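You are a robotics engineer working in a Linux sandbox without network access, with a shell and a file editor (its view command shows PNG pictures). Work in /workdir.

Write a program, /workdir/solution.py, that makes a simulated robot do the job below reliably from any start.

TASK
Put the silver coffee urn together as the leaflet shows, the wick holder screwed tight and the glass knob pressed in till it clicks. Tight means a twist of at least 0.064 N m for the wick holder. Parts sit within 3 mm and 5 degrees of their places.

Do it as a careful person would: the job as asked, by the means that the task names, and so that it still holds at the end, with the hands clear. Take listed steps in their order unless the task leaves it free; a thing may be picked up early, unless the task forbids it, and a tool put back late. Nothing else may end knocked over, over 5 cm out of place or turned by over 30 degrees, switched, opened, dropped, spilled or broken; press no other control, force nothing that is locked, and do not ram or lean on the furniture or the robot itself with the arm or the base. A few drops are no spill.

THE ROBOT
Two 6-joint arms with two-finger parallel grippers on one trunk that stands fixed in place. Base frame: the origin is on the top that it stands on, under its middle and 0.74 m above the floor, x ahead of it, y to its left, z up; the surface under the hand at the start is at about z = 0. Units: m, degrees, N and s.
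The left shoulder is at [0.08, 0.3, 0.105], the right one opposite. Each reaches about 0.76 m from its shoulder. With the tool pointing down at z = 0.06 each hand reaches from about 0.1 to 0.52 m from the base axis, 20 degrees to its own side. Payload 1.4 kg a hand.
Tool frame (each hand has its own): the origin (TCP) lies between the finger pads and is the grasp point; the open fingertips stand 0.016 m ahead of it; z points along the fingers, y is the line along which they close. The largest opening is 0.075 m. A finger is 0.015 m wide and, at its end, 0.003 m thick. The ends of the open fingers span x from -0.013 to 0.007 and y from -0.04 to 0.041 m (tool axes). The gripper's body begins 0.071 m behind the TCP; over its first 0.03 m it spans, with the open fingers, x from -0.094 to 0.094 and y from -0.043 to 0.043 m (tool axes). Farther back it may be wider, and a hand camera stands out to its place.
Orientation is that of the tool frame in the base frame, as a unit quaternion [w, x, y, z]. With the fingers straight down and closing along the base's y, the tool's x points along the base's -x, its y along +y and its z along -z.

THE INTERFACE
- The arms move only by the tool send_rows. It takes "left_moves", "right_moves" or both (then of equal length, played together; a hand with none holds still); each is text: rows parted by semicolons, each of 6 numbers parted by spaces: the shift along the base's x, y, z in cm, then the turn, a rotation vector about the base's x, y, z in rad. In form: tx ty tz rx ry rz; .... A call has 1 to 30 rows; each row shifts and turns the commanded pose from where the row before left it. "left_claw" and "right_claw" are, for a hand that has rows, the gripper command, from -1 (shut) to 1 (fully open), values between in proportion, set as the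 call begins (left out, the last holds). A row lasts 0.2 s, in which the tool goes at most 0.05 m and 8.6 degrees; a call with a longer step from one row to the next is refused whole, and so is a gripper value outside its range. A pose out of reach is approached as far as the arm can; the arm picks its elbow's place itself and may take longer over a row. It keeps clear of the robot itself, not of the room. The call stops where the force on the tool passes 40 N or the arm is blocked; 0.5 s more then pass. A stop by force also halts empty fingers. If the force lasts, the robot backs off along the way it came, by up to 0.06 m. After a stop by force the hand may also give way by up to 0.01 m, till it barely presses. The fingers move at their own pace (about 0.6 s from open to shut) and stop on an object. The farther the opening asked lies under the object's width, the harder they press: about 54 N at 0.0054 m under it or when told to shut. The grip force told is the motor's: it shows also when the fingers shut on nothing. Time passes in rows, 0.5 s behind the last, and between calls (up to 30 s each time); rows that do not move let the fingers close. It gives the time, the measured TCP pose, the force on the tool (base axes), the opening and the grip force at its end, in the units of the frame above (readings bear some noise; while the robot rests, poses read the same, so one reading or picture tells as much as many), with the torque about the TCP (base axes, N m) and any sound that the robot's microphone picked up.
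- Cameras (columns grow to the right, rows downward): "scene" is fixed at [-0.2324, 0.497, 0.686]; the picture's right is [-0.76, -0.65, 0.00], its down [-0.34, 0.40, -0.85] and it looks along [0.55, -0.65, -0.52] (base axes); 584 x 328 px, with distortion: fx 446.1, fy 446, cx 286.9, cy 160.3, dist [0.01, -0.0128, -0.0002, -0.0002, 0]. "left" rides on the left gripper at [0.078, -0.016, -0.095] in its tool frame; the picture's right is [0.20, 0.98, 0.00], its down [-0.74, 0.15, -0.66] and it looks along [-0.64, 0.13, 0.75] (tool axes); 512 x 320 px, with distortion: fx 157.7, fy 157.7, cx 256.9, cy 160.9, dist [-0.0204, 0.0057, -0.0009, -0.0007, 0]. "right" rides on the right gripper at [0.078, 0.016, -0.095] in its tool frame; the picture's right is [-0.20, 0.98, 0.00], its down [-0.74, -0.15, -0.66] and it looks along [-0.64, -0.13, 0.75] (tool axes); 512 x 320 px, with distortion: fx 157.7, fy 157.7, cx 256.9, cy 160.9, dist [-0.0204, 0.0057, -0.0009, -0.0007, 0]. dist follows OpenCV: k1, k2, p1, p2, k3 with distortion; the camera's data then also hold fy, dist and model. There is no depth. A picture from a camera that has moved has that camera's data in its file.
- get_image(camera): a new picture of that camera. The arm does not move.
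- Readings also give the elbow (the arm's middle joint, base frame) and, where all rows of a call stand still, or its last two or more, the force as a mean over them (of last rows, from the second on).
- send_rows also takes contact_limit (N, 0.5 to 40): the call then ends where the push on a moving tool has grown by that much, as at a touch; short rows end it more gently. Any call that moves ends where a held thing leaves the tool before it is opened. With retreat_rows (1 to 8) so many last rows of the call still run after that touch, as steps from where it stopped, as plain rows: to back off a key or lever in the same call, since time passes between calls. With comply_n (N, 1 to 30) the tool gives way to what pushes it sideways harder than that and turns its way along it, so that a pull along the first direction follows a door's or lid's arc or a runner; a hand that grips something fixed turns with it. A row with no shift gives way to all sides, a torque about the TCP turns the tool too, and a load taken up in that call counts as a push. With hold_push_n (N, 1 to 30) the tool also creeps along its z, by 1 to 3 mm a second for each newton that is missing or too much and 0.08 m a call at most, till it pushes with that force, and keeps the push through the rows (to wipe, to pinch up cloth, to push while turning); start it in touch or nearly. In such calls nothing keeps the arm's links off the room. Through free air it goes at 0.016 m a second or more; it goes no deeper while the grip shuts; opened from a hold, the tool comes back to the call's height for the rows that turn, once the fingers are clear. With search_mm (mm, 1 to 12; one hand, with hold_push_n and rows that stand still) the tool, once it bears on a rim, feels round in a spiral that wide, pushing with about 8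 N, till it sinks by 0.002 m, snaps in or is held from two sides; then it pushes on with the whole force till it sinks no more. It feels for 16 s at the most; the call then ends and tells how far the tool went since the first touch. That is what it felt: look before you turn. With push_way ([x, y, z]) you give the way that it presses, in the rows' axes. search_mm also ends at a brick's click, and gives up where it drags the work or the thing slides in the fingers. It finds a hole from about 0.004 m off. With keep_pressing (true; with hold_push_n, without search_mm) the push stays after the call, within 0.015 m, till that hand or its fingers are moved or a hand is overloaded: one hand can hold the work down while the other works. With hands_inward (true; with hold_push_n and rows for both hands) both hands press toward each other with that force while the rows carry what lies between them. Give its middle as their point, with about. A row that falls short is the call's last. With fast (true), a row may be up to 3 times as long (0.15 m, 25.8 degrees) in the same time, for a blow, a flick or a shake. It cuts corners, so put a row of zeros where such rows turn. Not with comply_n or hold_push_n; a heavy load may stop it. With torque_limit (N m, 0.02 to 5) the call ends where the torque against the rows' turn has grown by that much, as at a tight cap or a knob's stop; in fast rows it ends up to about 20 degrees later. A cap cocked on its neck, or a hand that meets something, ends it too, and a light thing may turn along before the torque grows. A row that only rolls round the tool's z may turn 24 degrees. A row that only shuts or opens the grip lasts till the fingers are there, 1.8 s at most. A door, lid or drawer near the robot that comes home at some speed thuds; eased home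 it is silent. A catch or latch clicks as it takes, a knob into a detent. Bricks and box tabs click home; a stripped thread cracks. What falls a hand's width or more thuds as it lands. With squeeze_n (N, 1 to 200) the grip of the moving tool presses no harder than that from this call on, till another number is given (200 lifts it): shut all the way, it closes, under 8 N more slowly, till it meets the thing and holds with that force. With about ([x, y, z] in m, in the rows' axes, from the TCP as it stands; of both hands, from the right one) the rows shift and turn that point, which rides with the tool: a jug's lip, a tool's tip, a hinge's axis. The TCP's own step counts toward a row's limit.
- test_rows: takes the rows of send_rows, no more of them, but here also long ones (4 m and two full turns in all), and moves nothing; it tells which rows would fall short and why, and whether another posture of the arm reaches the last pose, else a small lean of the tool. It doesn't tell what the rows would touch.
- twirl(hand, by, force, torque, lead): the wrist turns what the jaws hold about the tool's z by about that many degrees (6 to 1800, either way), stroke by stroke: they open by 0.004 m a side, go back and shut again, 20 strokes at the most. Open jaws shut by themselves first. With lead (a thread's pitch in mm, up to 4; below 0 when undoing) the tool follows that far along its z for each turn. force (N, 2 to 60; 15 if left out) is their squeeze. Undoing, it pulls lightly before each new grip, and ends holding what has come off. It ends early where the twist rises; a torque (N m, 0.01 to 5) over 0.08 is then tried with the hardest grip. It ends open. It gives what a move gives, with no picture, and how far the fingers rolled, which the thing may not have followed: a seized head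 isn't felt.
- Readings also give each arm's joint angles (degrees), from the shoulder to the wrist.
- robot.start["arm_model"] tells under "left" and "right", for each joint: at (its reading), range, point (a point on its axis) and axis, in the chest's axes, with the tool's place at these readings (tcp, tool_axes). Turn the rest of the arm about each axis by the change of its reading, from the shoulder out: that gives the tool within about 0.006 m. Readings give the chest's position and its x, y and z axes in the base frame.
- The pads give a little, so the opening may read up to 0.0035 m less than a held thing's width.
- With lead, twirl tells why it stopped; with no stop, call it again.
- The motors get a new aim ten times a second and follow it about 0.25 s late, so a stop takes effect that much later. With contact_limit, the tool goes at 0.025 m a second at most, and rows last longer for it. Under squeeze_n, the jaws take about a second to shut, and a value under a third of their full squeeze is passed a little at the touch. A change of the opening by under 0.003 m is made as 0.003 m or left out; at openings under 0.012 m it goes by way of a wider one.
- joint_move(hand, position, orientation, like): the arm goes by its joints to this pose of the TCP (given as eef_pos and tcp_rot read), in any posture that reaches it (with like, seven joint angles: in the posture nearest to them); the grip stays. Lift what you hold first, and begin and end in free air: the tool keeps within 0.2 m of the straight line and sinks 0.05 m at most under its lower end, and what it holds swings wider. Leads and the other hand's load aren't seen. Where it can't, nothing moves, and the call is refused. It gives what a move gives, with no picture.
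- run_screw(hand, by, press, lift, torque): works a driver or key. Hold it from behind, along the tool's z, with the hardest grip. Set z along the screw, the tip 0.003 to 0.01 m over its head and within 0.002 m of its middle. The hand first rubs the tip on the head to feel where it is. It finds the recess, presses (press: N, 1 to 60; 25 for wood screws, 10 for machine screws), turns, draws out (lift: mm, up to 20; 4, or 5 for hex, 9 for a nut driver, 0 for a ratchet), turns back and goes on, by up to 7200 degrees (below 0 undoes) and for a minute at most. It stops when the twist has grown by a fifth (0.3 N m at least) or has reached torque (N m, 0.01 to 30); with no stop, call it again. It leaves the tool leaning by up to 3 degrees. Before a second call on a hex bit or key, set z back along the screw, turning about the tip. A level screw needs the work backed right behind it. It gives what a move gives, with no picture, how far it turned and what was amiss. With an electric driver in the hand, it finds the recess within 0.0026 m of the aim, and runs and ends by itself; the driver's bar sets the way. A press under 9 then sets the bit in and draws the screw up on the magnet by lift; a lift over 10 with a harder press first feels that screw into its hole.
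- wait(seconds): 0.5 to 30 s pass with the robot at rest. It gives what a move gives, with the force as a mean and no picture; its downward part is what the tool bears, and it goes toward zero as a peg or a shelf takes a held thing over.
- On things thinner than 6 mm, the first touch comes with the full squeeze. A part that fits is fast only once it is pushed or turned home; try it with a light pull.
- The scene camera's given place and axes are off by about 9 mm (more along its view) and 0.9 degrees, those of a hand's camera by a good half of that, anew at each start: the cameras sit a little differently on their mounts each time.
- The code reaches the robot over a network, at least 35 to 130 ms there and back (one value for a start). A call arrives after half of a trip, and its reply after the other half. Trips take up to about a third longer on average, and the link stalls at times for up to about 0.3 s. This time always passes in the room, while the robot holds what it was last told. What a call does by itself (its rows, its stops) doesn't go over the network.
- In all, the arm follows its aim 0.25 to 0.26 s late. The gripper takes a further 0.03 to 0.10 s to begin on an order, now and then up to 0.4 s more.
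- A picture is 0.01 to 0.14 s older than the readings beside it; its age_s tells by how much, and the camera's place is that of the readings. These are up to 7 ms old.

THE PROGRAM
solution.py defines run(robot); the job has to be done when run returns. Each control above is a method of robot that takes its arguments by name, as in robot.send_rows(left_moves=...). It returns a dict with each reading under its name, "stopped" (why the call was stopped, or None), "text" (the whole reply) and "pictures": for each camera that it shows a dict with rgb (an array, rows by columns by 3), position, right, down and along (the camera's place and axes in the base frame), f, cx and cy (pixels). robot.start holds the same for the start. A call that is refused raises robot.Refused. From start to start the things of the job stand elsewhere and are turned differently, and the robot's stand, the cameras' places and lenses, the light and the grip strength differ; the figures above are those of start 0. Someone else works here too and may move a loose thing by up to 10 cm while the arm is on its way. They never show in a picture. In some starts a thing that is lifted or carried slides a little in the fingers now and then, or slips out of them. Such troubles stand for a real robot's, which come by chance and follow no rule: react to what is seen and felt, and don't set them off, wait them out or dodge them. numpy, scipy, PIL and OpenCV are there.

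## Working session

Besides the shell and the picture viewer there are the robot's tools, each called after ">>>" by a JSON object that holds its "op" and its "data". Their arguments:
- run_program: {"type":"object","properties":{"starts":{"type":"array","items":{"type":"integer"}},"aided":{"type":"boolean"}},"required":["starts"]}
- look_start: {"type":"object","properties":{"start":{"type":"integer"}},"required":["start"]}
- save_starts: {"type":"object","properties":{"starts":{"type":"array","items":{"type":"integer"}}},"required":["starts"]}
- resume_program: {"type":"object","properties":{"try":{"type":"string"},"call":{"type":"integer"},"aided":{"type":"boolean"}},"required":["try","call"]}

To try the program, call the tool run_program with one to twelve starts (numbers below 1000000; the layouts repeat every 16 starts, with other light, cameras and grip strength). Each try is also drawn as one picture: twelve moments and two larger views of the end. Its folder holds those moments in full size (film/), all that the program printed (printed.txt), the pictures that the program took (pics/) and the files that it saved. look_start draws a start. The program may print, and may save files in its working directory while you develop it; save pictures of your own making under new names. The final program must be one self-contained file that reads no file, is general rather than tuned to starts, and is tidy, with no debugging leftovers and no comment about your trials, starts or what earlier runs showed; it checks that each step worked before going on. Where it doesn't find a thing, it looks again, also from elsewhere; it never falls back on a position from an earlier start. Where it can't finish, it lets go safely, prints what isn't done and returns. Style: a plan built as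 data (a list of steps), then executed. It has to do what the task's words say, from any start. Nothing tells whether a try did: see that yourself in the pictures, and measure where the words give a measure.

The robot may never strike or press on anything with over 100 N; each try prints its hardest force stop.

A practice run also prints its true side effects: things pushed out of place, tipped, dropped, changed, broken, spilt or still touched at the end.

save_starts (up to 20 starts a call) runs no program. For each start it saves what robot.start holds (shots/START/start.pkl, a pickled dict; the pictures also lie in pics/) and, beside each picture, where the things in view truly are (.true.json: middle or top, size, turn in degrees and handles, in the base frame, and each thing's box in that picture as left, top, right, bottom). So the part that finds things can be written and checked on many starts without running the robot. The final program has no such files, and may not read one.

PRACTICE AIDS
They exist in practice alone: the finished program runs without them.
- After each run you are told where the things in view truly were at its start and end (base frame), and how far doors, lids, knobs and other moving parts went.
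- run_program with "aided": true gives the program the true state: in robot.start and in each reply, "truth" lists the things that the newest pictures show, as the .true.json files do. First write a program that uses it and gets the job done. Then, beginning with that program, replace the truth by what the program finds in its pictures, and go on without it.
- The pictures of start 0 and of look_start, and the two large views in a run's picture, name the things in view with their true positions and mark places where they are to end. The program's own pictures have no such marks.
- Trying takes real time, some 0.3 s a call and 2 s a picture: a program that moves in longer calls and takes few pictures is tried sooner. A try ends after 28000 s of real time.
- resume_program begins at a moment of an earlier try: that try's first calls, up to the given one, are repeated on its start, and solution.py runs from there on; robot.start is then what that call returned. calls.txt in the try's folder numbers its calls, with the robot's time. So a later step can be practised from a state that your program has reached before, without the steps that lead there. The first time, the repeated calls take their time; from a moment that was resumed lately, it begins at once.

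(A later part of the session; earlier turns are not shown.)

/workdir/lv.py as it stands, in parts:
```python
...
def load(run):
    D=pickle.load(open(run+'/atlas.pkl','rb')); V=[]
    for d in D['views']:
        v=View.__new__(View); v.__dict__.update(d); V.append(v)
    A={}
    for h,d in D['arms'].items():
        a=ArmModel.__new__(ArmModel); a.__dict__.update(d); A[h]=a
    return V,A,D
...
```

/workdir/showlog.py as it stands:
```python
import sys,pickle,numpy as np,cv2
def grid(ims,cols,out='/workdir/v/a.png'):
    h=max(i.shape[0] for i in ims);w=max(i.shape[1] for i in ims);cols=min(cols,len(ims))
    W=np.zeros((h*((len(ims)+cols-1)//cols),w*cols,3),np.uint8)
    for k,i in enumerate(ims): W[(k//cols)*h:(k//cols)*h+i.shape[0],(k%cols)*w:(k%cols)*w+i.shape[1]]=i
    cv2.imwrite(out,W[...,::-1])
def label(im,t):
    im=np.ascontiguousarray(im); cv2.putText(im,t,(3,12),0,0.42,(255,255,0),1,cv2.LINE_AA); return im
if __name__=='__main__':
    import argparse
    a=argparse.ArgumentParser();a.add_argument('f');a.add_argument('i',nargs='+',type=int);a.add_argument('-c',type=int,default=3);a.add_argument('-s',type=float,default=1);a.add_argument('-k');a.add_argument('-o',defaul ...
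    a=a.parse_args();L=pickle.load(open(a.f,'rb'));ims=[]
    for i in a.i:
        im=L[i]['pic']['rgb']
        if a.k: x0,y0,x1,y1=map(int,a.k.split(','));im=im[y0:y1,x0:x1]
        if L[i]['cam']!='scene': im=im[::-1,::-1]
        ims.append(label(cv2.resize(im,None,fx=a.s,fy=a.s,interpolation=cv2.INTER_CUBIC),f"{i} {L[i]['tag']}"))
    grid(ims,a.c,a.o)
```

```bash
cd /workdir && ls && ls dev runs && cat mk.sh && cat dev/head.py dev/kin.py
```

```text
__pycache__
dev
fitk.py
kin0.py
log.txt
lv.py
mk.sh
mont.py
pics
runs
sfm.py
shots
showlog.py
solution.py
start0
t1.py
t2.py
t3.py
t4.py
v
dev:
atlas.py
e1.py
e2.py
e3.py
e4.py
explore_base.py
hand0.py
head.py
kin.py

runs:
002_start3
003_start3
004_start3
004_start6
005_start3
006_start3
#!/bin/bash
# usage: mk.sh mod1 mod2 ... -> solution.py
cd /workdir/dev; for m in "$@"; do grep -v '#DEV$' $m.py; done > /workdir/solution.py
python3 -m py_compile /workdir/solution.py
import cv2
import numpy as np
from scipy import ndimage, sparse
from scipy.spatial.transform import Rotation
from head import *  #DEV

# ---------------------------------------------------------------- geometry
UP = np.array([0.0, 0.0, 1.0])
FINGERS_DOWN = np.diag([-1.0, 1.0, -1.0])


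def rot(axis, degrees):
    c, s = np.cos(np.radians(degrees)), np.sin(np.radians(degrees))
    if axis == "x":
        return np.array([[1, 0, 0], [0, c, -s], [0, s, c]])
    if axis == "y":
        return np.array([[c, 0, s], [0, 1, 0], [-s, 0, c]])
    return np.array([[c, -s, 0], [s, c, 0], [0, 0, 1]])


def from_rotvec(v):
    return Rotation.from_rotvec(v).as_matrix()


def to_rotvec(m):
    return Rotation.from_matrix(m).as_rotvec()


def unit(v):
    v = np.asarray(v, float)
    return v / np.linalg.norm(v)


def frame(rotation=None, origin=(0.0, 0.0, 0.0)):
    t = np.eye(4)
    if rotation is not None:
        t[:3, :3] = rotation
    t[:3, 3] = origin
    return t


def inverse(t):
    return frame(t[:3, :3].T, -t[:3, :3].T @ t[:3, 3])


def apply(t, points):
    return np.asarray(points) @ t[:3, :3].T + t[:3, 3]


def wrap(degrees):
    return (degrees + 180.0) % 360.0 - 180.0


def tool_axes(heading, pitch=0.0):
    """Fingers down, then raised by pitch toward the heading; the jaws close level."""
    return rot("z", heading) @ rot("y", -pitch) @ FINGERS_DOWN


# -------------------------------------------------------------- kinematics
SIDE = {"left": 1.0, "right": -1.0}
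UPPER_ARM, FOREARM, WRIST_DROP = 0.264, np.array([0.245, 0.0, 0.06]), 0.074
WRIST_TO_TCP = np.array([-0.044, 0.0, -0.1663])
JOINT_RANGE = np.array([[-148, 148], [-88, 118], [2, 175], [-88, 88], [-88, 88], [-118, 118]], float)


def arm_base(hand):
    return np.array([0.06, 0.3 * SIDE[hand], 0.105])


def joints_of(reading, hand):
    a, s = reading[hand + "_joint angles"], SIDE[hand]
    return np.array([-s * a[0], a[1], a[3], a[4], s * (a[5] - 90.0), s * a[6]])


def links(hand, q):
    """Frames of shoulder, elbow, wrist pitch, wrist yaw, roll and tool."""
    shoulder = frame(rot("z", q[0]), arm_base(hand)) @ frame(rot("y", q[1]), (0.02, 0, 0))
    elbow = shoulder @ frame(rot("y", q[2] - 90), (0, 0, UPPER_ARM))
    pitch = elbow @ frame(rot("y", q[3] - 90), FOREARM)
    yaw = pitch @ frame(rot("x", q[4]), (0, 0, -WRIST_DROP))
    roll = yaw @ frame(rot("z", q[5]))
    return shoulder, elbow, pitch, yaw, roll, roll @ frame(FINGERS_DOWN, WRIST_TO_TCP)


def forward(hand, q):
    return links(hand, q)[-1]


def solve_joints(hand, tool):
    """Joint angles for a tool pose, or None where the arm is too short."""
    roll = tool[:3, :3] @ FINGERS_DOWN
    wrist = tool[:3, 3] - roll @ WRIST_TO_TCP - arm_base(hand)
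    heading = np.degrees(np.arctan2(wrist[1], wrist[0]))
    local = rot("z", -heading) @ roll
    lean = np.degrees(np.arctan2(local[0, 2], local[2, 2]))
    side = -np.degrees(np.arcsin(np.clip(local[1, 2], -1, 1)))
    spin = np.degrees(np.arctan2(local[1, 0], local[1, 1]))
    x, _, z = rot("z", -heading) @ wrist + WRIST_DROP * rot("y", lean)[:, 2] - (0.02, 0, 0)
    fore, span = np.linalg.norm(FOREARM), np.hypot(x, z)
    if not abs(UPPER_ARM - fore) + 0.02 < span < UPPER_ARM + fore - 0.004:
        return None
    shoulder = np.degrees(np.arctan2(x, z) - np.arccos((UPPER_ARM**2 + span**2 - fore**2) / (2 * UPPER_ARM * span)))
    bend = np.degrees(np.arccos((span**2 - UPPER_ARM**2 - fore**2) / (2 * UPPER_ARM * fore)))
    elbow = bend + np.degrees(np.arctan2(FOREARM[2], FOREARM[0]))
    return np.array([heading, shoulder, elbow, lean - shoulder - elbow + 180, side, spin])


def joint_margin(hand, tool):
    """Degrees left to the nearest joint stop; negative out of reach."""
    q = solve_joints(hand, tool)
    return -90.0 if q is None else float(np.min([q - JOINT_RANGE[:, 0], JOINT_RANGE[:, 1] - q]))


def tool_reading(reading, hand):
    w, x, y, z = reading[hand + "_tcp_rot"]
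    return frame(Rotation.from_quat([x, y, z, w]).as_matrix(), reading[hand + "_eef_pos"])


def jacobian(hand, q, point):
    """Shift of a point on the hand (m) and turn of the hand (rad) for each degree of each joint."""
    shoulder, elbow, pitch, yaw, roll, _ = links(hand, q)
    origins = np.array([arm_base(hand)] + [f[:3, 3] for f in (shoulder, elbow, pitch, yaw, roll)])
    axes = np.array([UP, shoulder[:3, 1], elbow[:3, 1], pitch[:3, 1], yaw[:3, 0], roll[:3, 2]])
    return np.radians(np.vstack([np.cross(axes, point - origins).T, axes.T]))


def gravity_torques(hand, q, load):
    """Rough torque (N m) of the links' weight, and of a held load (kg, place in the tool frame), at each joint."""
    shoulder, elbow, pitch, yaw, roll, tool = links(hand, q)
    masses = [(1.2, apply(shoulder, (0, 0, 0.132))), (1.0, apply(elbow, (0.12, 0, 0.05))),
              (0.4, apply(pitch, (0, 0, -0.05))), (0.35, apply(yaw, (0, 0, -0.02))),
              (0.6, apply(roll, (-0.02, 0, -0.08))), (load[0], apply(tool, load[1]))]
    torques = np.zeros(6)
    for i, (mass, place) in enumerate(masses):
        torques[:i + 2] += np.degrees(-9.81 * mass * jacobian(hand, q, place)[2, :i + 2])
    return torques


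def pose_gap(a, b):
    """Shift and rotation vector, in base axes, that take pose b to pose a."""
    return np.r_[a[:3, 3] - b[:3, 3], to_rotvec(a[:3, :3] @ b[:3, :3].T)]


def motor_angles(reading, hand):
    """Joint angles, sharpened by the finer reading of the tool's pose."""
    q = joints_of(reading, hand)
    tool = forward(hand, q)
    weight = np.repeat([1 / 0.00012, 1 / 0.001], 3)
    j = jacobian(hand, q, tool[:3, 3]) * weight[:, None]
    gap = pose_gap(tool_reading(reading, hand), tool) * weight
    return q + np.linalg.solve(j.T @ j + np.eye(6) / 0.045**2, j.T @ gap)
```

```bash
cd /workdir && cat dev/atlas.py dev/hand0.py dev/e4.py lv.py
```

```text
from kin import *  #DEV

# ------------------------------------------------------- self-calibration
NO_LOAD = (0.0, (0.0, 0.0, 0.0))
OFFSET, MOUNT, SAG, PLAY = slice(0, 6), slice(6, 12), slice(12, 18), slice(18, 24)
LENS = slice(24, 28)
ARM_PRIOR = np.r_[np.zeros(12), 0, 0.05, 0.08, 0.35, 0.5, 0.5, 0.14, 0.05, 0.02, 0.04, 0.03, 0.02, np.zeros(4)]
ARM_SPREAD = np.r_[[2.0] * 6, [0.004] * 3, [0.007] * 3, 1e-4, 0.04, 0.06, 0.2, 0.5, 0.5, [0.04] * 6, 0.01, 0.01, 0.01, 0.01]
JOINT_SLACK = np.array([0.06, 0.04, 0.04, 0.06, 0.06, 0.06])


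def skew(v):
    m = np.zeros(v.shape[:-1] + (3, 3))
    m[..., 0, 1], m[..., 0, 2], m[..., 1, 2] = -v[..., 2], v[..., 1], -v[..., 0]
    return m - np.swapaxes(m, -1, -2)


def camera_pose(picture):
    u, _, vt = np.linalg.svd(np.array([picture["right"], picture["down"], picture["along"]]).T)
    return frame(u @ vt, picture["position"])


class View:
    """A picture with the pose of its camera."""

    def __init__(self, picture):
        self.rgb = np.ascontiguousarray(picture["rgb"])
        self.focal = np.array([picture["f"], picture.get("fy", picture["f"])], float)
        self.middle = np.array([picture["cx"], picture["cy"]], float)
        self.dist = np.array(picture.get("dist", np.zeros(5)), float)
        self.pose = camera_pose(picture)
        self.size = np.array(self.rgb.shape[1::-1])
        self.hidden = np.zeros(self.rgb.shape[:2], bool)
        self.lens = np.zeros(4)

    def pixels(self, points):
        """Pixels of points given in the camera's frame; far outside the picture if behind it."""
        depth = np.maximum(points[..., 2], 1e-3)
        zoom, shift_x, shift_y, barrel = self.lens
        x, y = np.clip(points[..., 0] / depth, -3, 3), np.clip(points[..., 1] / depth, -3, 3)
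        stretch = 1 + zoom + barrel * (x * x + y * y)
        x, y = x * stretch + shift_x, y * stretch + shift_y
        k1, k2, p1, p2, k3 = self.dist
        r2 = np.minimum(x * x + y * y, (1.2 * self.size[0] / 2 / self.focal[0])**2 * 1.4)
        radial = 1 + r2 * (k1 + r2 * (k2 + r2 * k3))
        u = x * radial + 2 * p1 * x * y + p2 * (r2 + 2 * x * x)
        v = y * radial + p1 * (r2 + 2 * y * y) + 2 * p2 * x * y
        return np.stack([u, v], -1) * self.focal + self.middle

    def project(self, points):
        return self.pixels(apply(inverse(self.pose), points))

    def plane_points(self, pixels):
        matrix = np.array([[self.focal[0], 0, self.middle[0]], [0, self.focal[1], self.middle[1]], [0, 0, 1]])
        return cv2.undistortPoints(np.asarray(pixels, float).reshape(-1, 1, 2), matrix, self.dist)[:, 0]

    def sees(self, pixels, border=2):
        inside = np.all((pixels >= border) & (pixels <= self.size - 1 - border), axis=-1)
        column, row = np.moveaxis(np.clip(np.rint(pixels), 0, self.size - 1).astype(int), -1, 0)
        return inside & ~self.hidden[row, column]


class ArmModel:
    """What lies between the motors' readings and the true hand: offsets, sag, play and the camera's mount."""

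    def __init__(self, hand, start):
        self.hand = hand
        self.drawn_mount = inverse(tool_reading(start, hand)) @ camera_pose(start["pictures"][hand])
        self.params = ARM_PRIOR.copy()

    @property
    def mount(self):
        error = self.params[MOUNT]
        return self.drawn_mount @ frame(from_rotvec(error[3:]), error[:3])

    def bend(self, torques, flank):
        return self.params[OFFSET] + self.params[SAG] * torques - self.params[PLAY] * flank


class Atlas:
    """Bundle adjustment over all hand pictures, with the arms' errors as unknowns."""

    def __init__(self, start):
        self.arms = {hand: ArmModel(hand, start) for hand in SIDE}
        self.views = []
        self.sift = cv2.SIFT_create(900, contrastThreshold=0.012, enable_precise_upscale=True)
        self.points = np.zeros((0, 3))
        self.seen = np.zeros((0, 3), int)

    def place(self, view):
        arm = self.arms[view.hand]
        view.joints = view.motors + arm.bend(view.torques, view.flank) + view.slack
        view.tool = forward(view.hand, view.joints)
        view.pose, view.lens = view.tool @ arm.mount, arm.params[LENS]

    def add(self, view, hand, motors, flank, load, ignore):
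        view.hand, view.motors, view.flank, view.slack = hand, motors, flank, np.zeros(6)
        view.torques = gravity_torques(hand, motors, load)
        view.looseness = 1.0 + 10.0 * load[0]
        self.place(view)
        grey = cv2.cvtColor(view.rgb, cv2.COLOR_RGB2GRAY)
        keys, codes = self.sift.detectAndCompute(grey, np.uint8(~ignore) * 255)
        view.spots = view.plane_points([k.pt for k in keys]) if keys else np.zeros((0, 2))
        view.codes = np.sqrt(codes / codes.sum(1, keepdims=True)) if keys else np.zeros((0, 128), np.float32)
        view.track = np.full(len(view.spots), -1)
        self.views.append(view)
        for other in self.neighbours(view):
            self.link(view, other)

    def neighbours(self, view, count=7):
        def unlike(other):
            gap = pose_gap(view.pose, other.pose)
            return np.linalg.norm(gap[:3]) / 0.15 + np.linalg.norm(gap[3:]) / 0.7
        ranked = sorted(self.views[:-1], key=unlike)
        return ranked[:count - 3] + ranked[count - 3:count + 8:4]

    def link(self, a, b):
        if min(len(a.spots), len(b.spots)) < 20:
            return
        likeness = a.codes @ b.codes.T
        best = likeness.argmax(1)
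        second, first = np.sqrt(np.maximum(2 - 2 * np.partition(likeness, -2, axis=1)[:, -2:], 0)).T
        i = np.flatnonzero((likeness.argmax(0)[best] == np.arange(len(best))) & (first < 0.75 * second))
        if len(i) < 14:
            return
        _, fits = cv2.findEssentialMat(a.spots[i], b.spots[best[i]], np.eye(3), cv2.USAC_MAGSAC, 0.999, 0.8 / a.focal[0])
        if fits is None or fits.sum() < 12:
            return
        i = i[fits[:, 0] > 0]
        j = best[i]
        ia, ib = self.views.index(a), self.views.index(b)
        fresh = (a.track[i] < 0) & (b.track[j] < 0)
        ids = len(self.points) + np.arange(fresh.sum())
        self.points = np.vstack([self.points, np.full((len(ids), 3), np.nan)])
        self.note(ib, j[fresh], ids)
        for view, index, own, other in ((a, ia, i, b.track[j]), (b, ib, j, a.track[i])):
            free = (view.track[own] < 0) & (other >= 0) & ~np.isin(other, view.track)
            self.note(index, own[free], other[free])

    def note(self, index, features, ids):
        self.views[index].track[features] = ids
        self.seen = np.vstack([self.seen, np.column_stack([np.full(len(ids), index), features, ids])])

    def triangulate(self, poses, cams, ids, spots):
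        rays = np.einsum("nij,nj->ni", poses[cams, :3, :3], np.column_stack([spots, np.ones(len(spots))]))
        rays /= np.linalg.norm(rays, axis=1, keepdims=True)
        across = np.eye(3) - rays[:, :, None] * rays[:, None, :]
        total = sparse.csr_matrix((np.ones(len(ids)), (ids, np.arange(len(ids)))))
        count = np.asarray(total.sum(1))
        eye, way = total @ poses[cams, :3, 3] / count, total @ rays / count
        lhs = (total @ across.reshape(-1, 9)).reshape(-1, 3, 3) + 1e-5 * np.eye(3)
        rhs = total @ np.einsum("nij,nj->ni", across, poses[cams, :3, 3]) + 1e-5 * (eye + way)
        points = np.linalg.solve(lhs, rhs[..., None])[..., 0]
        behind = np.sum((points - eye) * way, 1) < 0.05
        points[behind] = (eye + 3 * way)[behind]
        return points

    def adjust(self, scales=(2.0, 0.8, 0.5), window=45, afresh=False):
        """Gauss-Newton steps, each with its own outlier scale (px); the older views keep their slack."""
        starts = np.cumsum([0] + [len(v.spots) for v in self.views])
        seen = self.seen[np.bincount(self.seen[:, 2], minlength=1)[self.seen[:, 2]] >= 3]
        if len(seen) < 60:
            return
        used, ids = np.unique(seen[:, 2], return_inverse=True)
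        cams, spots = seen[:, 0], np.vstack([v.spots for v in self.views])[starts[seen[:, 0]] + seen[:, 1]]
        points = self.points[used]
        unknown = np.isnan(points[:, 0]) | afresh
        points[unknown] = self.triangulate(np.array([v.pose for v in self.views]), cams, ids, spots)[unknown]
        for scale in scales:
            points = self.step(points, cams, ids, spots, scale)
        self.points[used] = points

    def step(self, points, cams, ids, spots, scale):
        count, width = len(self.views), len(ARM_PRIOR)
        poses = np.array([v.pose for v in self.views])
        side = np.array([list(SIDE).index(v.hand) for v in self.views])
        focal = self.views[0].focal[0]
        offset = points[ids] - poses[cams, :3, 3]
        local = np.einsum("nji,nj->ni", poses[cams, :3, :3], offset)
        depth = np.maximum(local[:, 2], 0.02)
        lens = np.array([a.params[LENS] for a in self.arms.values()])[side[cams]]
        ideal = np.clip(local[:, :2] / depth[:, None], -3, 3)
        r2 = (ideal**2).sum(1, keepdims=True)
        miss = (ideal * (1 + lens[:, :1] + lens[:, 3:] * r2) + lens[:, 1:3] - spots) * focal
        self.miss = np.linalg.norm(miss, axis=1)
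        weight = (local[:, 2] > 0.02) / np.sqrt(1 + (self.miss / scale)**2) / (0.5 * max(scale, 1.0))
        weight *= self.miss < 6 * scale
        by_local = np.zeros((len(depth), 2, 3))
        by_local[:, 0, 0] = by_local[:, 1, 1] = 1 / depth
        by_local[:, :, 2] = -local[:, :2] / depth[:, None]**2
        by_point = (by_local * (focal * weight)[:, None, None]) @ poses[cams, :3, :3].transpose(0, 2, 1)
        by_lens = np.stack([ideal, np.tile([1.0, 0], (len(r2), 1)), np.tile([0, 1.0], (len(r2), 1)), ideal * r2], 2) * (focal * weight)[:, None, None]
        by_pose = np.concatenate([-by_point, by_point @ skew(offset), by_lens], 2)
        miss = miss * weight[:, None]
        n = by_pose.shape[2]

        per_point = sparse.csr_matrix((np.ones(len(ids)), (ids, np.arange(len(ids)))))
        per_view = sparse.csr_matrix((np.ones(len(ids)), (cams, np.arange(len(ids)))), (count, len(ids)))
        reach = np.zeros(len(points))
        reach[ids] = depth
        point_info = (per_point @ (by_point.transpose(0, 2, 1) @ by_point).reshape(-1, 9)).reshape(-1, 3, 3)
        point_cover = np.linalg.inv(point_info + np.eye(3) / (0.3 * reach[:, None, None])**2)
        point_pull = per_point @ np.einsum("nij,ni->nj", by_point, miss)
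        pose_info = (per_view @ (by_pose.transpose(0, 2, 1) @ by_pose).reshape(-1, n * n)).reshape(-1, n, n)
        pose_pull = (per_view @ np.einsum("nij,ni->nj", by_pose, miss)).ravel()
        order = np.argsort(cams, kind="stable")
        layout = ids[order], np.r_[0, np.cumsum(np.bincount(cams, minlength=count))]
        blocks = (by_pose.transpose(0, 2, 1) @ by_point)[order]
        shape = (n * count, 3 * len(points))
        cross = sparse.bsr_matrix((blocks, *layout), shape)
        scaled = sparse.bsr_matrix((blocks @ point_cover[ids[order]], *layout), shape)
        info = sparse.block_diag(list(pose_info)).toarray() - (scaled @ cross.T).toarray()
        pull = pose_pull - scaled @ point_pull.ravel()

        chain = np.zeros((n * count, 2 * width + 6 * count))
        for k, view in enumerate(self.views):
            j = jacobian(view.hand, view.joints, view.pose[:3, 3])
            own = chain[n * k:n * k + 6, side[k] * width:(side[k] + 1) * width]
            own[:, OFFSET], own[:, SAG], own[:, PLAY] = j, j * view.torques, -j * view.flank
            own[:, MOUNT] = np.kron(np.eye(2), view.pose[:3, :3])
            chain[n * k + 6:n * k + n, side[k] * width:(side[k] + 1) * width][:, LENS] = np.eye(4)
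            chain[n * k:n * k + 6, 2 * width + 6 * k:2 * width + 6 * k + 6] = j
        drift = np.concatenate([a.params - ARM_PRIOR for a in self.arms.values()] + [v.slack for v in self.views])
        firmness = np.concatenate([ARM_SPREAD, ARM_SPREAD] + [JOINT_SLACK * v.looseness for v in self.views])**-2.0
        self.info = chain.T @ info @ chain + np.diag(firmness)
        change = -np.linalg.solve(self.info, chain.T @ pull + firmness * drift)
        for k, arm in enumerate(self.arms.values()):
            arm.params += change[k * width:(k + 1) * width]
        for view, slack in zip(self.views, change[2 * width:].reshape(-1, 6)):
            view.slack += slack
            self.place(view)
        return points - np.einsum("nij,nj->ni", point_cover, point_pull + (cross.T @ (chain @ change)).reshape(-1, 3))
from atlas import *  #DEV
import pickle
np.set_printoptions(precision=4,suppress=True,linewidth=200)
LOG=open('log.txt','w')
def log(*a): print(*a,file=LOG,flush=True)
WIDEST=0.075
class Rig:
    def __init__(s,robot):
        s.robot=robot; s.reading=robot.start; s.atlas=Atlas(robot.start); s.hands={h:Hand(s,h) for h in SIDE}
        s.truth={t['name']:t for t in robot.start.get('truth',[])}
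    def take(s,r):
        s.reading=r
        for h in s.hands.values(): h.update()
        for t in r.get('truth',[]): s.truth[t['name']]=t
        return r
    def c(s,n): return np.array(s.truth[n]['centre'])
    def save(s):
        s.atlas.sift=None
        for v in s.atlas.views: v.codes=None
        pickle.dump(dict(views=[vars(v) for v in s.atlas.views],arms={h:vars(a) for h,a in s.atlas.arms.items()},points=s.atlas.points,seen=s.atlas.seen),open('atlas.pkl','wb'))
class Hand:
    def __init__(s,rig,name):
        s.rig=rig;s.name=name;s.model=rig.atlas.arms[name]; s.load=NO_LOAD
        s.motors=motor_angles(rig.reading,name); s.aim=s.motors.copy(); s.flank=np.zeros(6)
    def update(s):
        q=motor_angles(s.rig.reading,s.name); d=q-s.motors
        s.flank=np.clip(s.flank+np.where(abs(d)>0.08,d/0.14,0),-1,1); s.motors=q
    def get(s,k): return s.rig.reading[s.name+'_'+k]
    @property
    def joints(s): return s.motors+s.model.bend(gravity_torques(s.name,s.motors,s.load),s.flank)
    @property
    def tool(s): return forward(s.name,s.joints)
    def send(s,aims,**kw):
        poses=[forward(s.name,q) for q in [s.aim]+list(aims)]
        rows=';'.join(' '.join('%.5f'%v for v in pose_gap(b,a)*np.repeat([100,1],3)) for a,b in zip(poses,poses[1:]))
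        if 'width' in kw: kw[s.name+'_claw']=kw.pop('width')/WIDEST*2-1
        r=s.rig.take(s.rig.robot.send_rows(**{s.name+'_moves':rows},**kw)); s.aim=np.array(aims[-1])
        lag=s.aim-s.motors
        if r['stopped'] or abs(lag).max()>1.5:
            log('  resync',r['stopped'],lag,[ (k,r[k]) for k in r if 'reach' in k]); s.aim=s.motors.copy()
        snd=[(k,v) for k,v in r.items() if 'sound' in k]
        if snd: log('  SOUND',snd)
        return r
    def motors_for(s,q): return q-s.model.bend(gravity_torques(s.name,q,s.load),np.zeros(6))
    def go(s,T,straight=True,step=0.03,**kw):
        q1=solve_joints(s.name,T)
        if joint_margin(s.name,T)<0: log('UNREACH',T[:3,3],q1); return None
        T0=s.tool;g=pose_gap(T,T0); n=int(max(1,np.ceil(np.linalg.norm(g[:3])/step),np.ceil(np.linalg.norm(g[3:])/0.11)))
        P=[frame(from_rotvec(g[3:]*k/n)@T0[:3,:3],T0[:3,3]+g[:3]*k/n) for k in range(1,n+1)]
        if straight and min(joint_margin(s.name,p) for p in P)>0: Q=[solve_joints(s.name,p) for p in P]
        else:
            n=int(n*1.5+abs(q1-s.joints).max()/12); Q=[s.joints+(q1-s.joints)*k/n for k in range(1,n+1)]
        for i in range(0,len(Q),30):
            r=s.send([s.motors_for(q) for q in Q[i:i+30]],**kw)
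            if r['stopped']: break
        return r
    def settle(s,T,tol=0.0006,tries=12):
        for i in range(tries):
            e=pose_gap(T,s.tool)
            if np.linalg.norm(e[:2])<tol and abs(e[2])<2*tol: break
            d=solve_joints(s.name,T)-s.joints
            s.send([s.aim+0.7*d])
        log('  settle',i,pose_gap(s.tool,T)[:3]*1000)
    def grip(s,w,**kw):
        r=s.send([s.aim],width=w,**kw); log('  grip',w,s.get('grip_width'),s.get('grasp_force')); return r
    def look(s,tag='',adjust=True):
        r=s.rig.robot.get_image(camera=s.name); v=View(r['pictures'][s.name]); v.tag=tag; v.truth=r.get('truth'); v.width=s.get('grip_width')
        for t in r.get('truth',[]): s.rig.truth[t['name']]=t
        v.other={h:(a.motors.copy(),a.flank.copy(),a.get('grip_width')) for h,a in s.rig.hands.items()}
        m=np.zeros(v.rgb.shape[:2],np.uint8)
        cv2.fillPoly(m,[np.array([[205,125],[310,125],[400,215],[385,265],[365,320],[150,320],[125,255]])],1)
        s.rig.atlas.add(v,s.name,s.motors.copy(),s.flank.copy(),s.load,m>0)
        if adjust: s.rig.atlas.adjust()
        log('pic',len(s.rig.atlas.views)-1,tag); return v
    def heading(s,p):
        d=np.asarray(p)-arm_base(s.name); return np.degrees(np.arctan2(d[1],d[0]))
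    def polar(s,az,r,z,turn=0,pitch=0):
        az=-az*SIDE[s.name]; turn=-turn*SIDE[s.name]
        p=arm_base(s.name)+rot('z',az)@[r,0,0]; p[2]=z
        return frame(tool_axes(az+turn,pitch),p)
SWEEP=[(0,0.26,0.155,0,0),(25,0.27,0.155,-30,0),(50,0.27,0.155,0,0),(60,0.30,0.2,-40,25),(45,0.18,0.15,35,0),(20,0.2,0.2,0,22),(5,0.17,0.15,-45,0),(-5,0.28,0.2,45,35),
       (-25,0.18,0.15,30,0),(-45,0.27,0.155,0,0),(-60,0.28,0.21,20,45),(-70,0.26,0.16,-10,5)]
def calibrate(rig,names=('left','right')):
    for n in names:
        h=rig.hands[n]
        for p in SWEEP:
            h.go(h.polar(*p),straight=False); h.look('sweep',False)
        rig.atlas.adjust((20,10,10,5,5,3,2),afresh=True); rig.atlas.adjust((3,2,1,.7,.5,.5,.5),afresh=True)
        p=h.model.params; log(n,np.median(rig.atlas.miss),len(rig.atlas.miss),p)
def run(robot):
    rig=Rig(robot); L,R=rig.hands['left'],rig.hands['right']
    def send(s,aims,**kw):
        poses=[forward(s.name,q) for q in [s.aim]+list(aims)]
        rows=';'.join(' '.join('%.5f'%v for v in pose_gap(b,a)*np.repeat([100,1],3)) for a,b in zip(poses,poses[1:]))
        t0=rig.reading['time_s']; q0=s.aim
        r=s.rig.take(s.rig.robot.send_rows(**{s.name+'_moves':rows},**kw)); s.aim=np.array(aims[-1])
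        lag=s.aim-s.motors; log(s.name,len(aims),'dt',round(r['time_s']-t0,1),'to',s.aim.round(0),'per row',((s.aim-q0)/len(aims)).round(1),'lag',lag.round(1),s.get('force'))
        if r['stopped'] or abs(lag).max()>1.2:
            log([l for l in r['text'].split('\n') if not l.startswith(('left_','right_','chest'))])
            r2=s.rig.take(s.rig.robot.wait(seconds=1.0)); log('   after wait',(s.aim-s.motors).round(1),s.get('force'))
            if r['stopped']: s.aim=s.motors.copy()
        return r
    Hand.send=send
    for h in (L,R):
        for p in SWEEP: h.go(h.polar(*p),straight=False)
    R.go(R.polar(30,0.25,0.16,0,5),straight=False)
    R.go(R.polar(30,0.25,0.16,0,5),straight=False)
    for i in range(2):
      for hd,pt,q in ((50,30,(0.27,0.0,0.14)),(60,60,(0.27,0.02,0.16)),(60,85,(0.27,0.01,0.15)),(30,30,(0.3,-0.1,0.19))):
        R.go(frame(tool_axes(hd,pt),np.array(q)))
import sys,pickle; sys.path.insert(0,'/workdir/dev')
from atlas import *
from showlog import grid,label
np.set_printoptions(precision=4,suppress=True,linewidth=200)
def load(run):
    D=pickle.load(open(run+'/atlas.pkl','rb')); V=[]
    for d in D['views']:
        v=View.__new__(View); v.__dict__.update(d); V.append(v)
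    A={}
    for h,d in D['arms'].items():
        a=ArmModel.__new__(ArmModel); a.__dict__.update(d); A[h]=a
    return V,A,D
if __name__=='__main__':
    import argparse
    a=argparse.ArgumentParser();a.add_argument('f');a.add_argument('i',nargs='+',type=int);a.add_argument('-c',type=int,default=3);a.add_argument('-s',type=float,default=1);a.add_argument('-k');a.add_argument('-o',default='/workdir/v/a.png')
    a=a.parse_args();V,_,_=load(a.f);ims=[]
    for i in a.i:
        im=V[i].rgb
        if a.k: x0,y0,x1,y1=map(int,a.k.split(','));im=im[y0:y1,x0:x1]
        ims.append(label(cv2.resize(im[::-1,::-1],None,fx=a.s,fy=a.s,interpolation=cv2.INTER_CUBIC),f"{i} {V[i].tag}"))
    grid(ims,a.c,a.o)
```

View /workdir/start0/pics/000_scene.png

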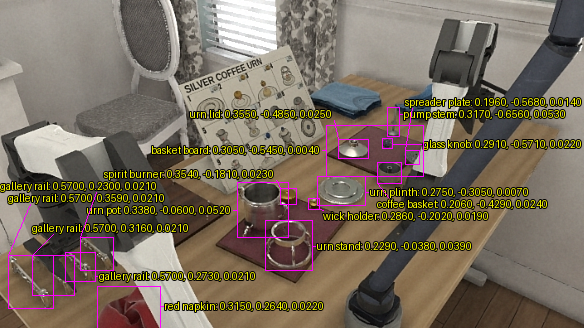

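```bash
cd /workdir && cat showlog.py t3.py && ls runs/003_start3 shots/3 shots/3/pics && python3 -c "
import json;d=json.load(open('shots/3/pics/'+[f for f in __import__('os').listdir('shots/3/pics') if 'scene.true' in f][0]));print(json.dumps(d)[:6000])"
```

```text
import sys,pickle,numpy as np,cv2
def grid(ims,cols,out='/workdir/v/a.png'):
    h=max(i.shape[0] for i in ims);w=max(i.shape[1] for i in ims);cols=min(cols,len(ims))
    W=np.zeros((h*((len(ims)+cols-1)//cols),w*cols,3),np.uint8)
    for k,i in enumerate(ims): W[(k//cols)*h:(k//cols)*h+i.shape[0],(k%cols)*w:(k%cols)*w+i.shape[1]]=i
    cv2.imwrite(out,W[...,::-1])
def label(im,t):
    im=np.ascontiguousarray(im); cv2.putText(im,t,(3,12),0,0.42,(255,255,0),1,cv2.LINE_AA); return im
if __name__=='__main__':
    import argparse
    a=argparse.ArgumentParser();a.add_argument('f');a.add_argument('i',nargs='+',type=int);a.add_argument('-c',type=int,default=3);a.add_argument('-s',type=float,default=1);a.add_argument('-k');a.add_argument('-o',default='/workdir/v/a.png')
    a=a.parse_args();L=pickle.load(open(a.f,'rb'));ims=[]
    for i in a.i:
        im=L[i]['pic']['rgb']
        if a.k: x0,y0,x1,y1=map(int,a.k.split(','));im=im[y0:y1,x0:x1]
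        if L[i]['cam']!='scene': im=im[::-1,::-1]
        ims.append(label(cv2.resize(im,None,fx=a.s,fy=a.s,interpolation=cv2.INTER_CUBIC),f"{i} {L[i]['tag']}"))
    grid(ims,a.c,a.o)
import sys,time,pickle; sys.path.insert(0,'dev')
from atlas import *
np.set_printoptions(precision=3,suppress=True,linewidth=200)
def build(run,start,sel=None):
    L=pickle.load(open(run+'/log.pkl','rb')); L=[l for l in L if l['cam']!='scene']
    if sel is not None: L=[L[i] for i in sel]
    st=pickle.load(open(f'shots/{start}/start.pkl','rb'))
    A=Atlas(st); last={h:joints_of(st,h) for h in SIDE}; t=time.time()
    M={}
    for h in SIDE:
        S=np.array([cv2.cvtColor(l['pic']['rgb'],cv2.COLOR_RGB2GRAY) for l in L if l['cam']==h])
        if len(S)==0: continue
        m=(np.percentile(S,90,axis=0)<90).astype(np.uint8); m[:120]=0; M[h]=cv2.dilate(m,np.ones((11,11),np.uint8))>0
    for l in L:
        h=l['cam']; q=motor_angles(l['reading'],h); v=View(l['pic']); v.tag=l['tag']; v.truth=l['truth']; v.hidden=M[h]; v.reading=l['reading']
        A.add(v,h,q,np.clip((q-last[h])/0.3,-1,1),NO_LOAD,M[h]); last[h]=q
    print('add',time.time()-t,len(A.seen)); t=time.time()
    A.adjust((20,10,10,5,5,3,2)); A.adjust((3,2,1,.7,.5,.5,.5),afresh=True)
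    print('adjust',time.time()-t,np.median(A.miss),(A.miss<1).mean())
    sd=np.sqrt(np.diag(np.linalg.inv(A.info))); w=len(ARM_PRIOR)
    for k,(h,a) in enumerate(A.arms.items()):
        for p in (a.params,sd[k*w:(k+1)*w]): print(h,p[OFFSET],p[MOUNT][:3]*1000,np.degrees(p[MOUNT][3:]),p[SAG],p[PLAY],p[24:]*158)
    print('slack',np.std([v.slack for v in A.views],0))
    return A
if __name__=='__main__':
    A=build('runs/003_start3',3); A.sift=None; pickle.dump(A,open('runs/003_start3/atlas.pkl','wb'))
runs/003_start3:
atlas.pkl
calls.txt
film
film.png
log.pkl
pics
printed.txt
sfm.pkl
solution.py

shots/3:
pics
start.pkl

shots/3/pics:
000_left.json
000_left.png
000_left.true.json
000_right.json
000_right.png
000_right.true.json
000_scene.json
000_scene.png
000_scene.true.json
{"time_s": 0.0, "things": [{"name": "urn plinth", "centre": [0.262, 0.094, 0.007], "size": [0.124, 0.124, 0.014], "yaw": -22.0, "tilt": 0, "foot_top_z": [0.0, 0.014], "box": [275, 146, 331, 188]}, {"name": "spirit burner", "centre": [0.229, 0.235, 0.023], "size": [0.045, 0.045, 0.03], "yaw": -18.0, "tilt": 0, "foot_top_z": [0.008, 0.038], "box": [248, 122, 267, 140]}, {"name": "urn stand", "centre": [0.208, 0.345, 0.039], "size": [0.1, 0.1, 0.062], "yaw": 100.0, "tilt": 0, "foot_top_z": [0.008, 0.07], "box": [207, 83, 248, 126]}, {"name": "urn pot", "centre": [0.36, 0.336, 0.052], "size": [0.142, 0.119, 0.088], "yaw": -180.0, "tilt": 0, "foot_top_z": [0.008, 0.096], "box": [260, 58, 307, 102]}, {"name": "pump stem", "centre": [0.37, -0.23, 0.053], "size": [0.036, 0.036, 0.09], "yaw": -90.0, "tilt": 0, "foot_top_z": [0.008, 0.098]}, {"name": "coffee basket", "centre": [0.249, -0.1, 0.024], "size": [0.06, 0.06, 0.032], "yaw": -81.0, "tilt": 0, "foot_top_z": [0.008, 0.04], "box": [339, 207, 371, 241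]}, {"name": "spreader plate", "centre": [0.253, -0.199, 0.015], "size": [0.062, 0.062, 0.013], "yaw": 14.0, "tilt": 0, "foot_top_z": [0.008, 0.021], "box": [373, 249, 400, 277]}, {"name": "urn lid", "centre": [0.355, -0.085, 0.025], "size": [0.087, 0.087, 0.034], "yaw": -90.0, "tilt": 0, "foot_top_z": [0.008, 0.042], "box": [368, 181, 410, 215]}, {"name": "wick holder", "centre": [0.321, 0.216, 0.019], "size": [0.026, 0.026, 0.022], "yaw": -166.0, "tilt": 0, "foot_top_z": [0.008, 0.03], "box": [289, 116, 299, 127]}, {"name": "glass knob", "centre": [0.328, -0.161, 0.022], "size": [0.027, 0.027, 0.027], "yaw": 34.0, "tilt": 0, "foot_top_z": [0.008, 0.035], "box": [399, 220, 414, 235]}, {"name": "pot board", "centre": [0.305, 0.315, 0.004], "size": [0.24, 0.21, 0.008], "yaw": -90.0, "tilt": 0, "foot_top_z": [0.0, 0.008], "box": [210, 72, 327, 150]}, {"name": "folded t-shirt", "centre": [0.565, -0.36, 0.031], "size": [0.189, 0.229, 0.021], "yaw": 91.0, "tilt": 0, "foot_top_z": [0.021, 0.042], "box": [504, 194, 589, 301]}, {"name": "folded t-shirt", "centre": [0.555, -0.364, 0.01], "size": [0.189, 0.229, 0.021], "yaw": 89.0, "tilt": 0, "foot_top_z": [-0.002, 0.022], "box": [499, 237, 589, 310]}, {"name": "basket board", "centre": [0.305, -0.145, 0.004], "size": [0.24, 0.21, 0.008], "yaw": -90.0, "tilt": 0, "foot_top_z": [0.0, 0.008], "box": [313, 172, 423, 289]}, {"name": "sailboat t-shirt", "centre": [0.296, -0.497, 0.032], "corners": [[0.413, -0.45, 0.008], [0.34, -0.398, 0.002], [0.196, -0.568, 0.004], [0.245, -0.598, 0.004]], "top_z": 0.111, "own_corners": [[0.3, -0.576, 0.001], [0.292, -0.504, 0.001], [0.394, -0.448, 0.001], [0.219, -0.552, 0.001]], "lies_open": 0.21, "neck": [0.318, -0.413, 0.005], "box": [504, 318, 561, 329]}, {"name": "napkin holder", "centre": [0.558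, 0.47, 0.011], "size": [0.24, 0.24, 0.022], "yaw": -90.0, "tilt": 0, "foot_top_z": [0.0, 0.022], "box": [257, 27, 337, 80]}]}
```

```bash
cd /workdir && python3 showlog.py runs/003_start3/log.pkl 0 1 2 3 4 5 6 7 8 -c 3 -s 1.0 -o v/a.png && python3 showlog.py runs/003_start3/log.pkl 9 10 11 14 15 16 19 20 21 -c 3 -o v/b.png; python3 showlog.py runs/003_start3/log.pkl 24 25 26 27 28 29 53 54 55 -c 3 -o v/c.png
```

```text
(no output)
```

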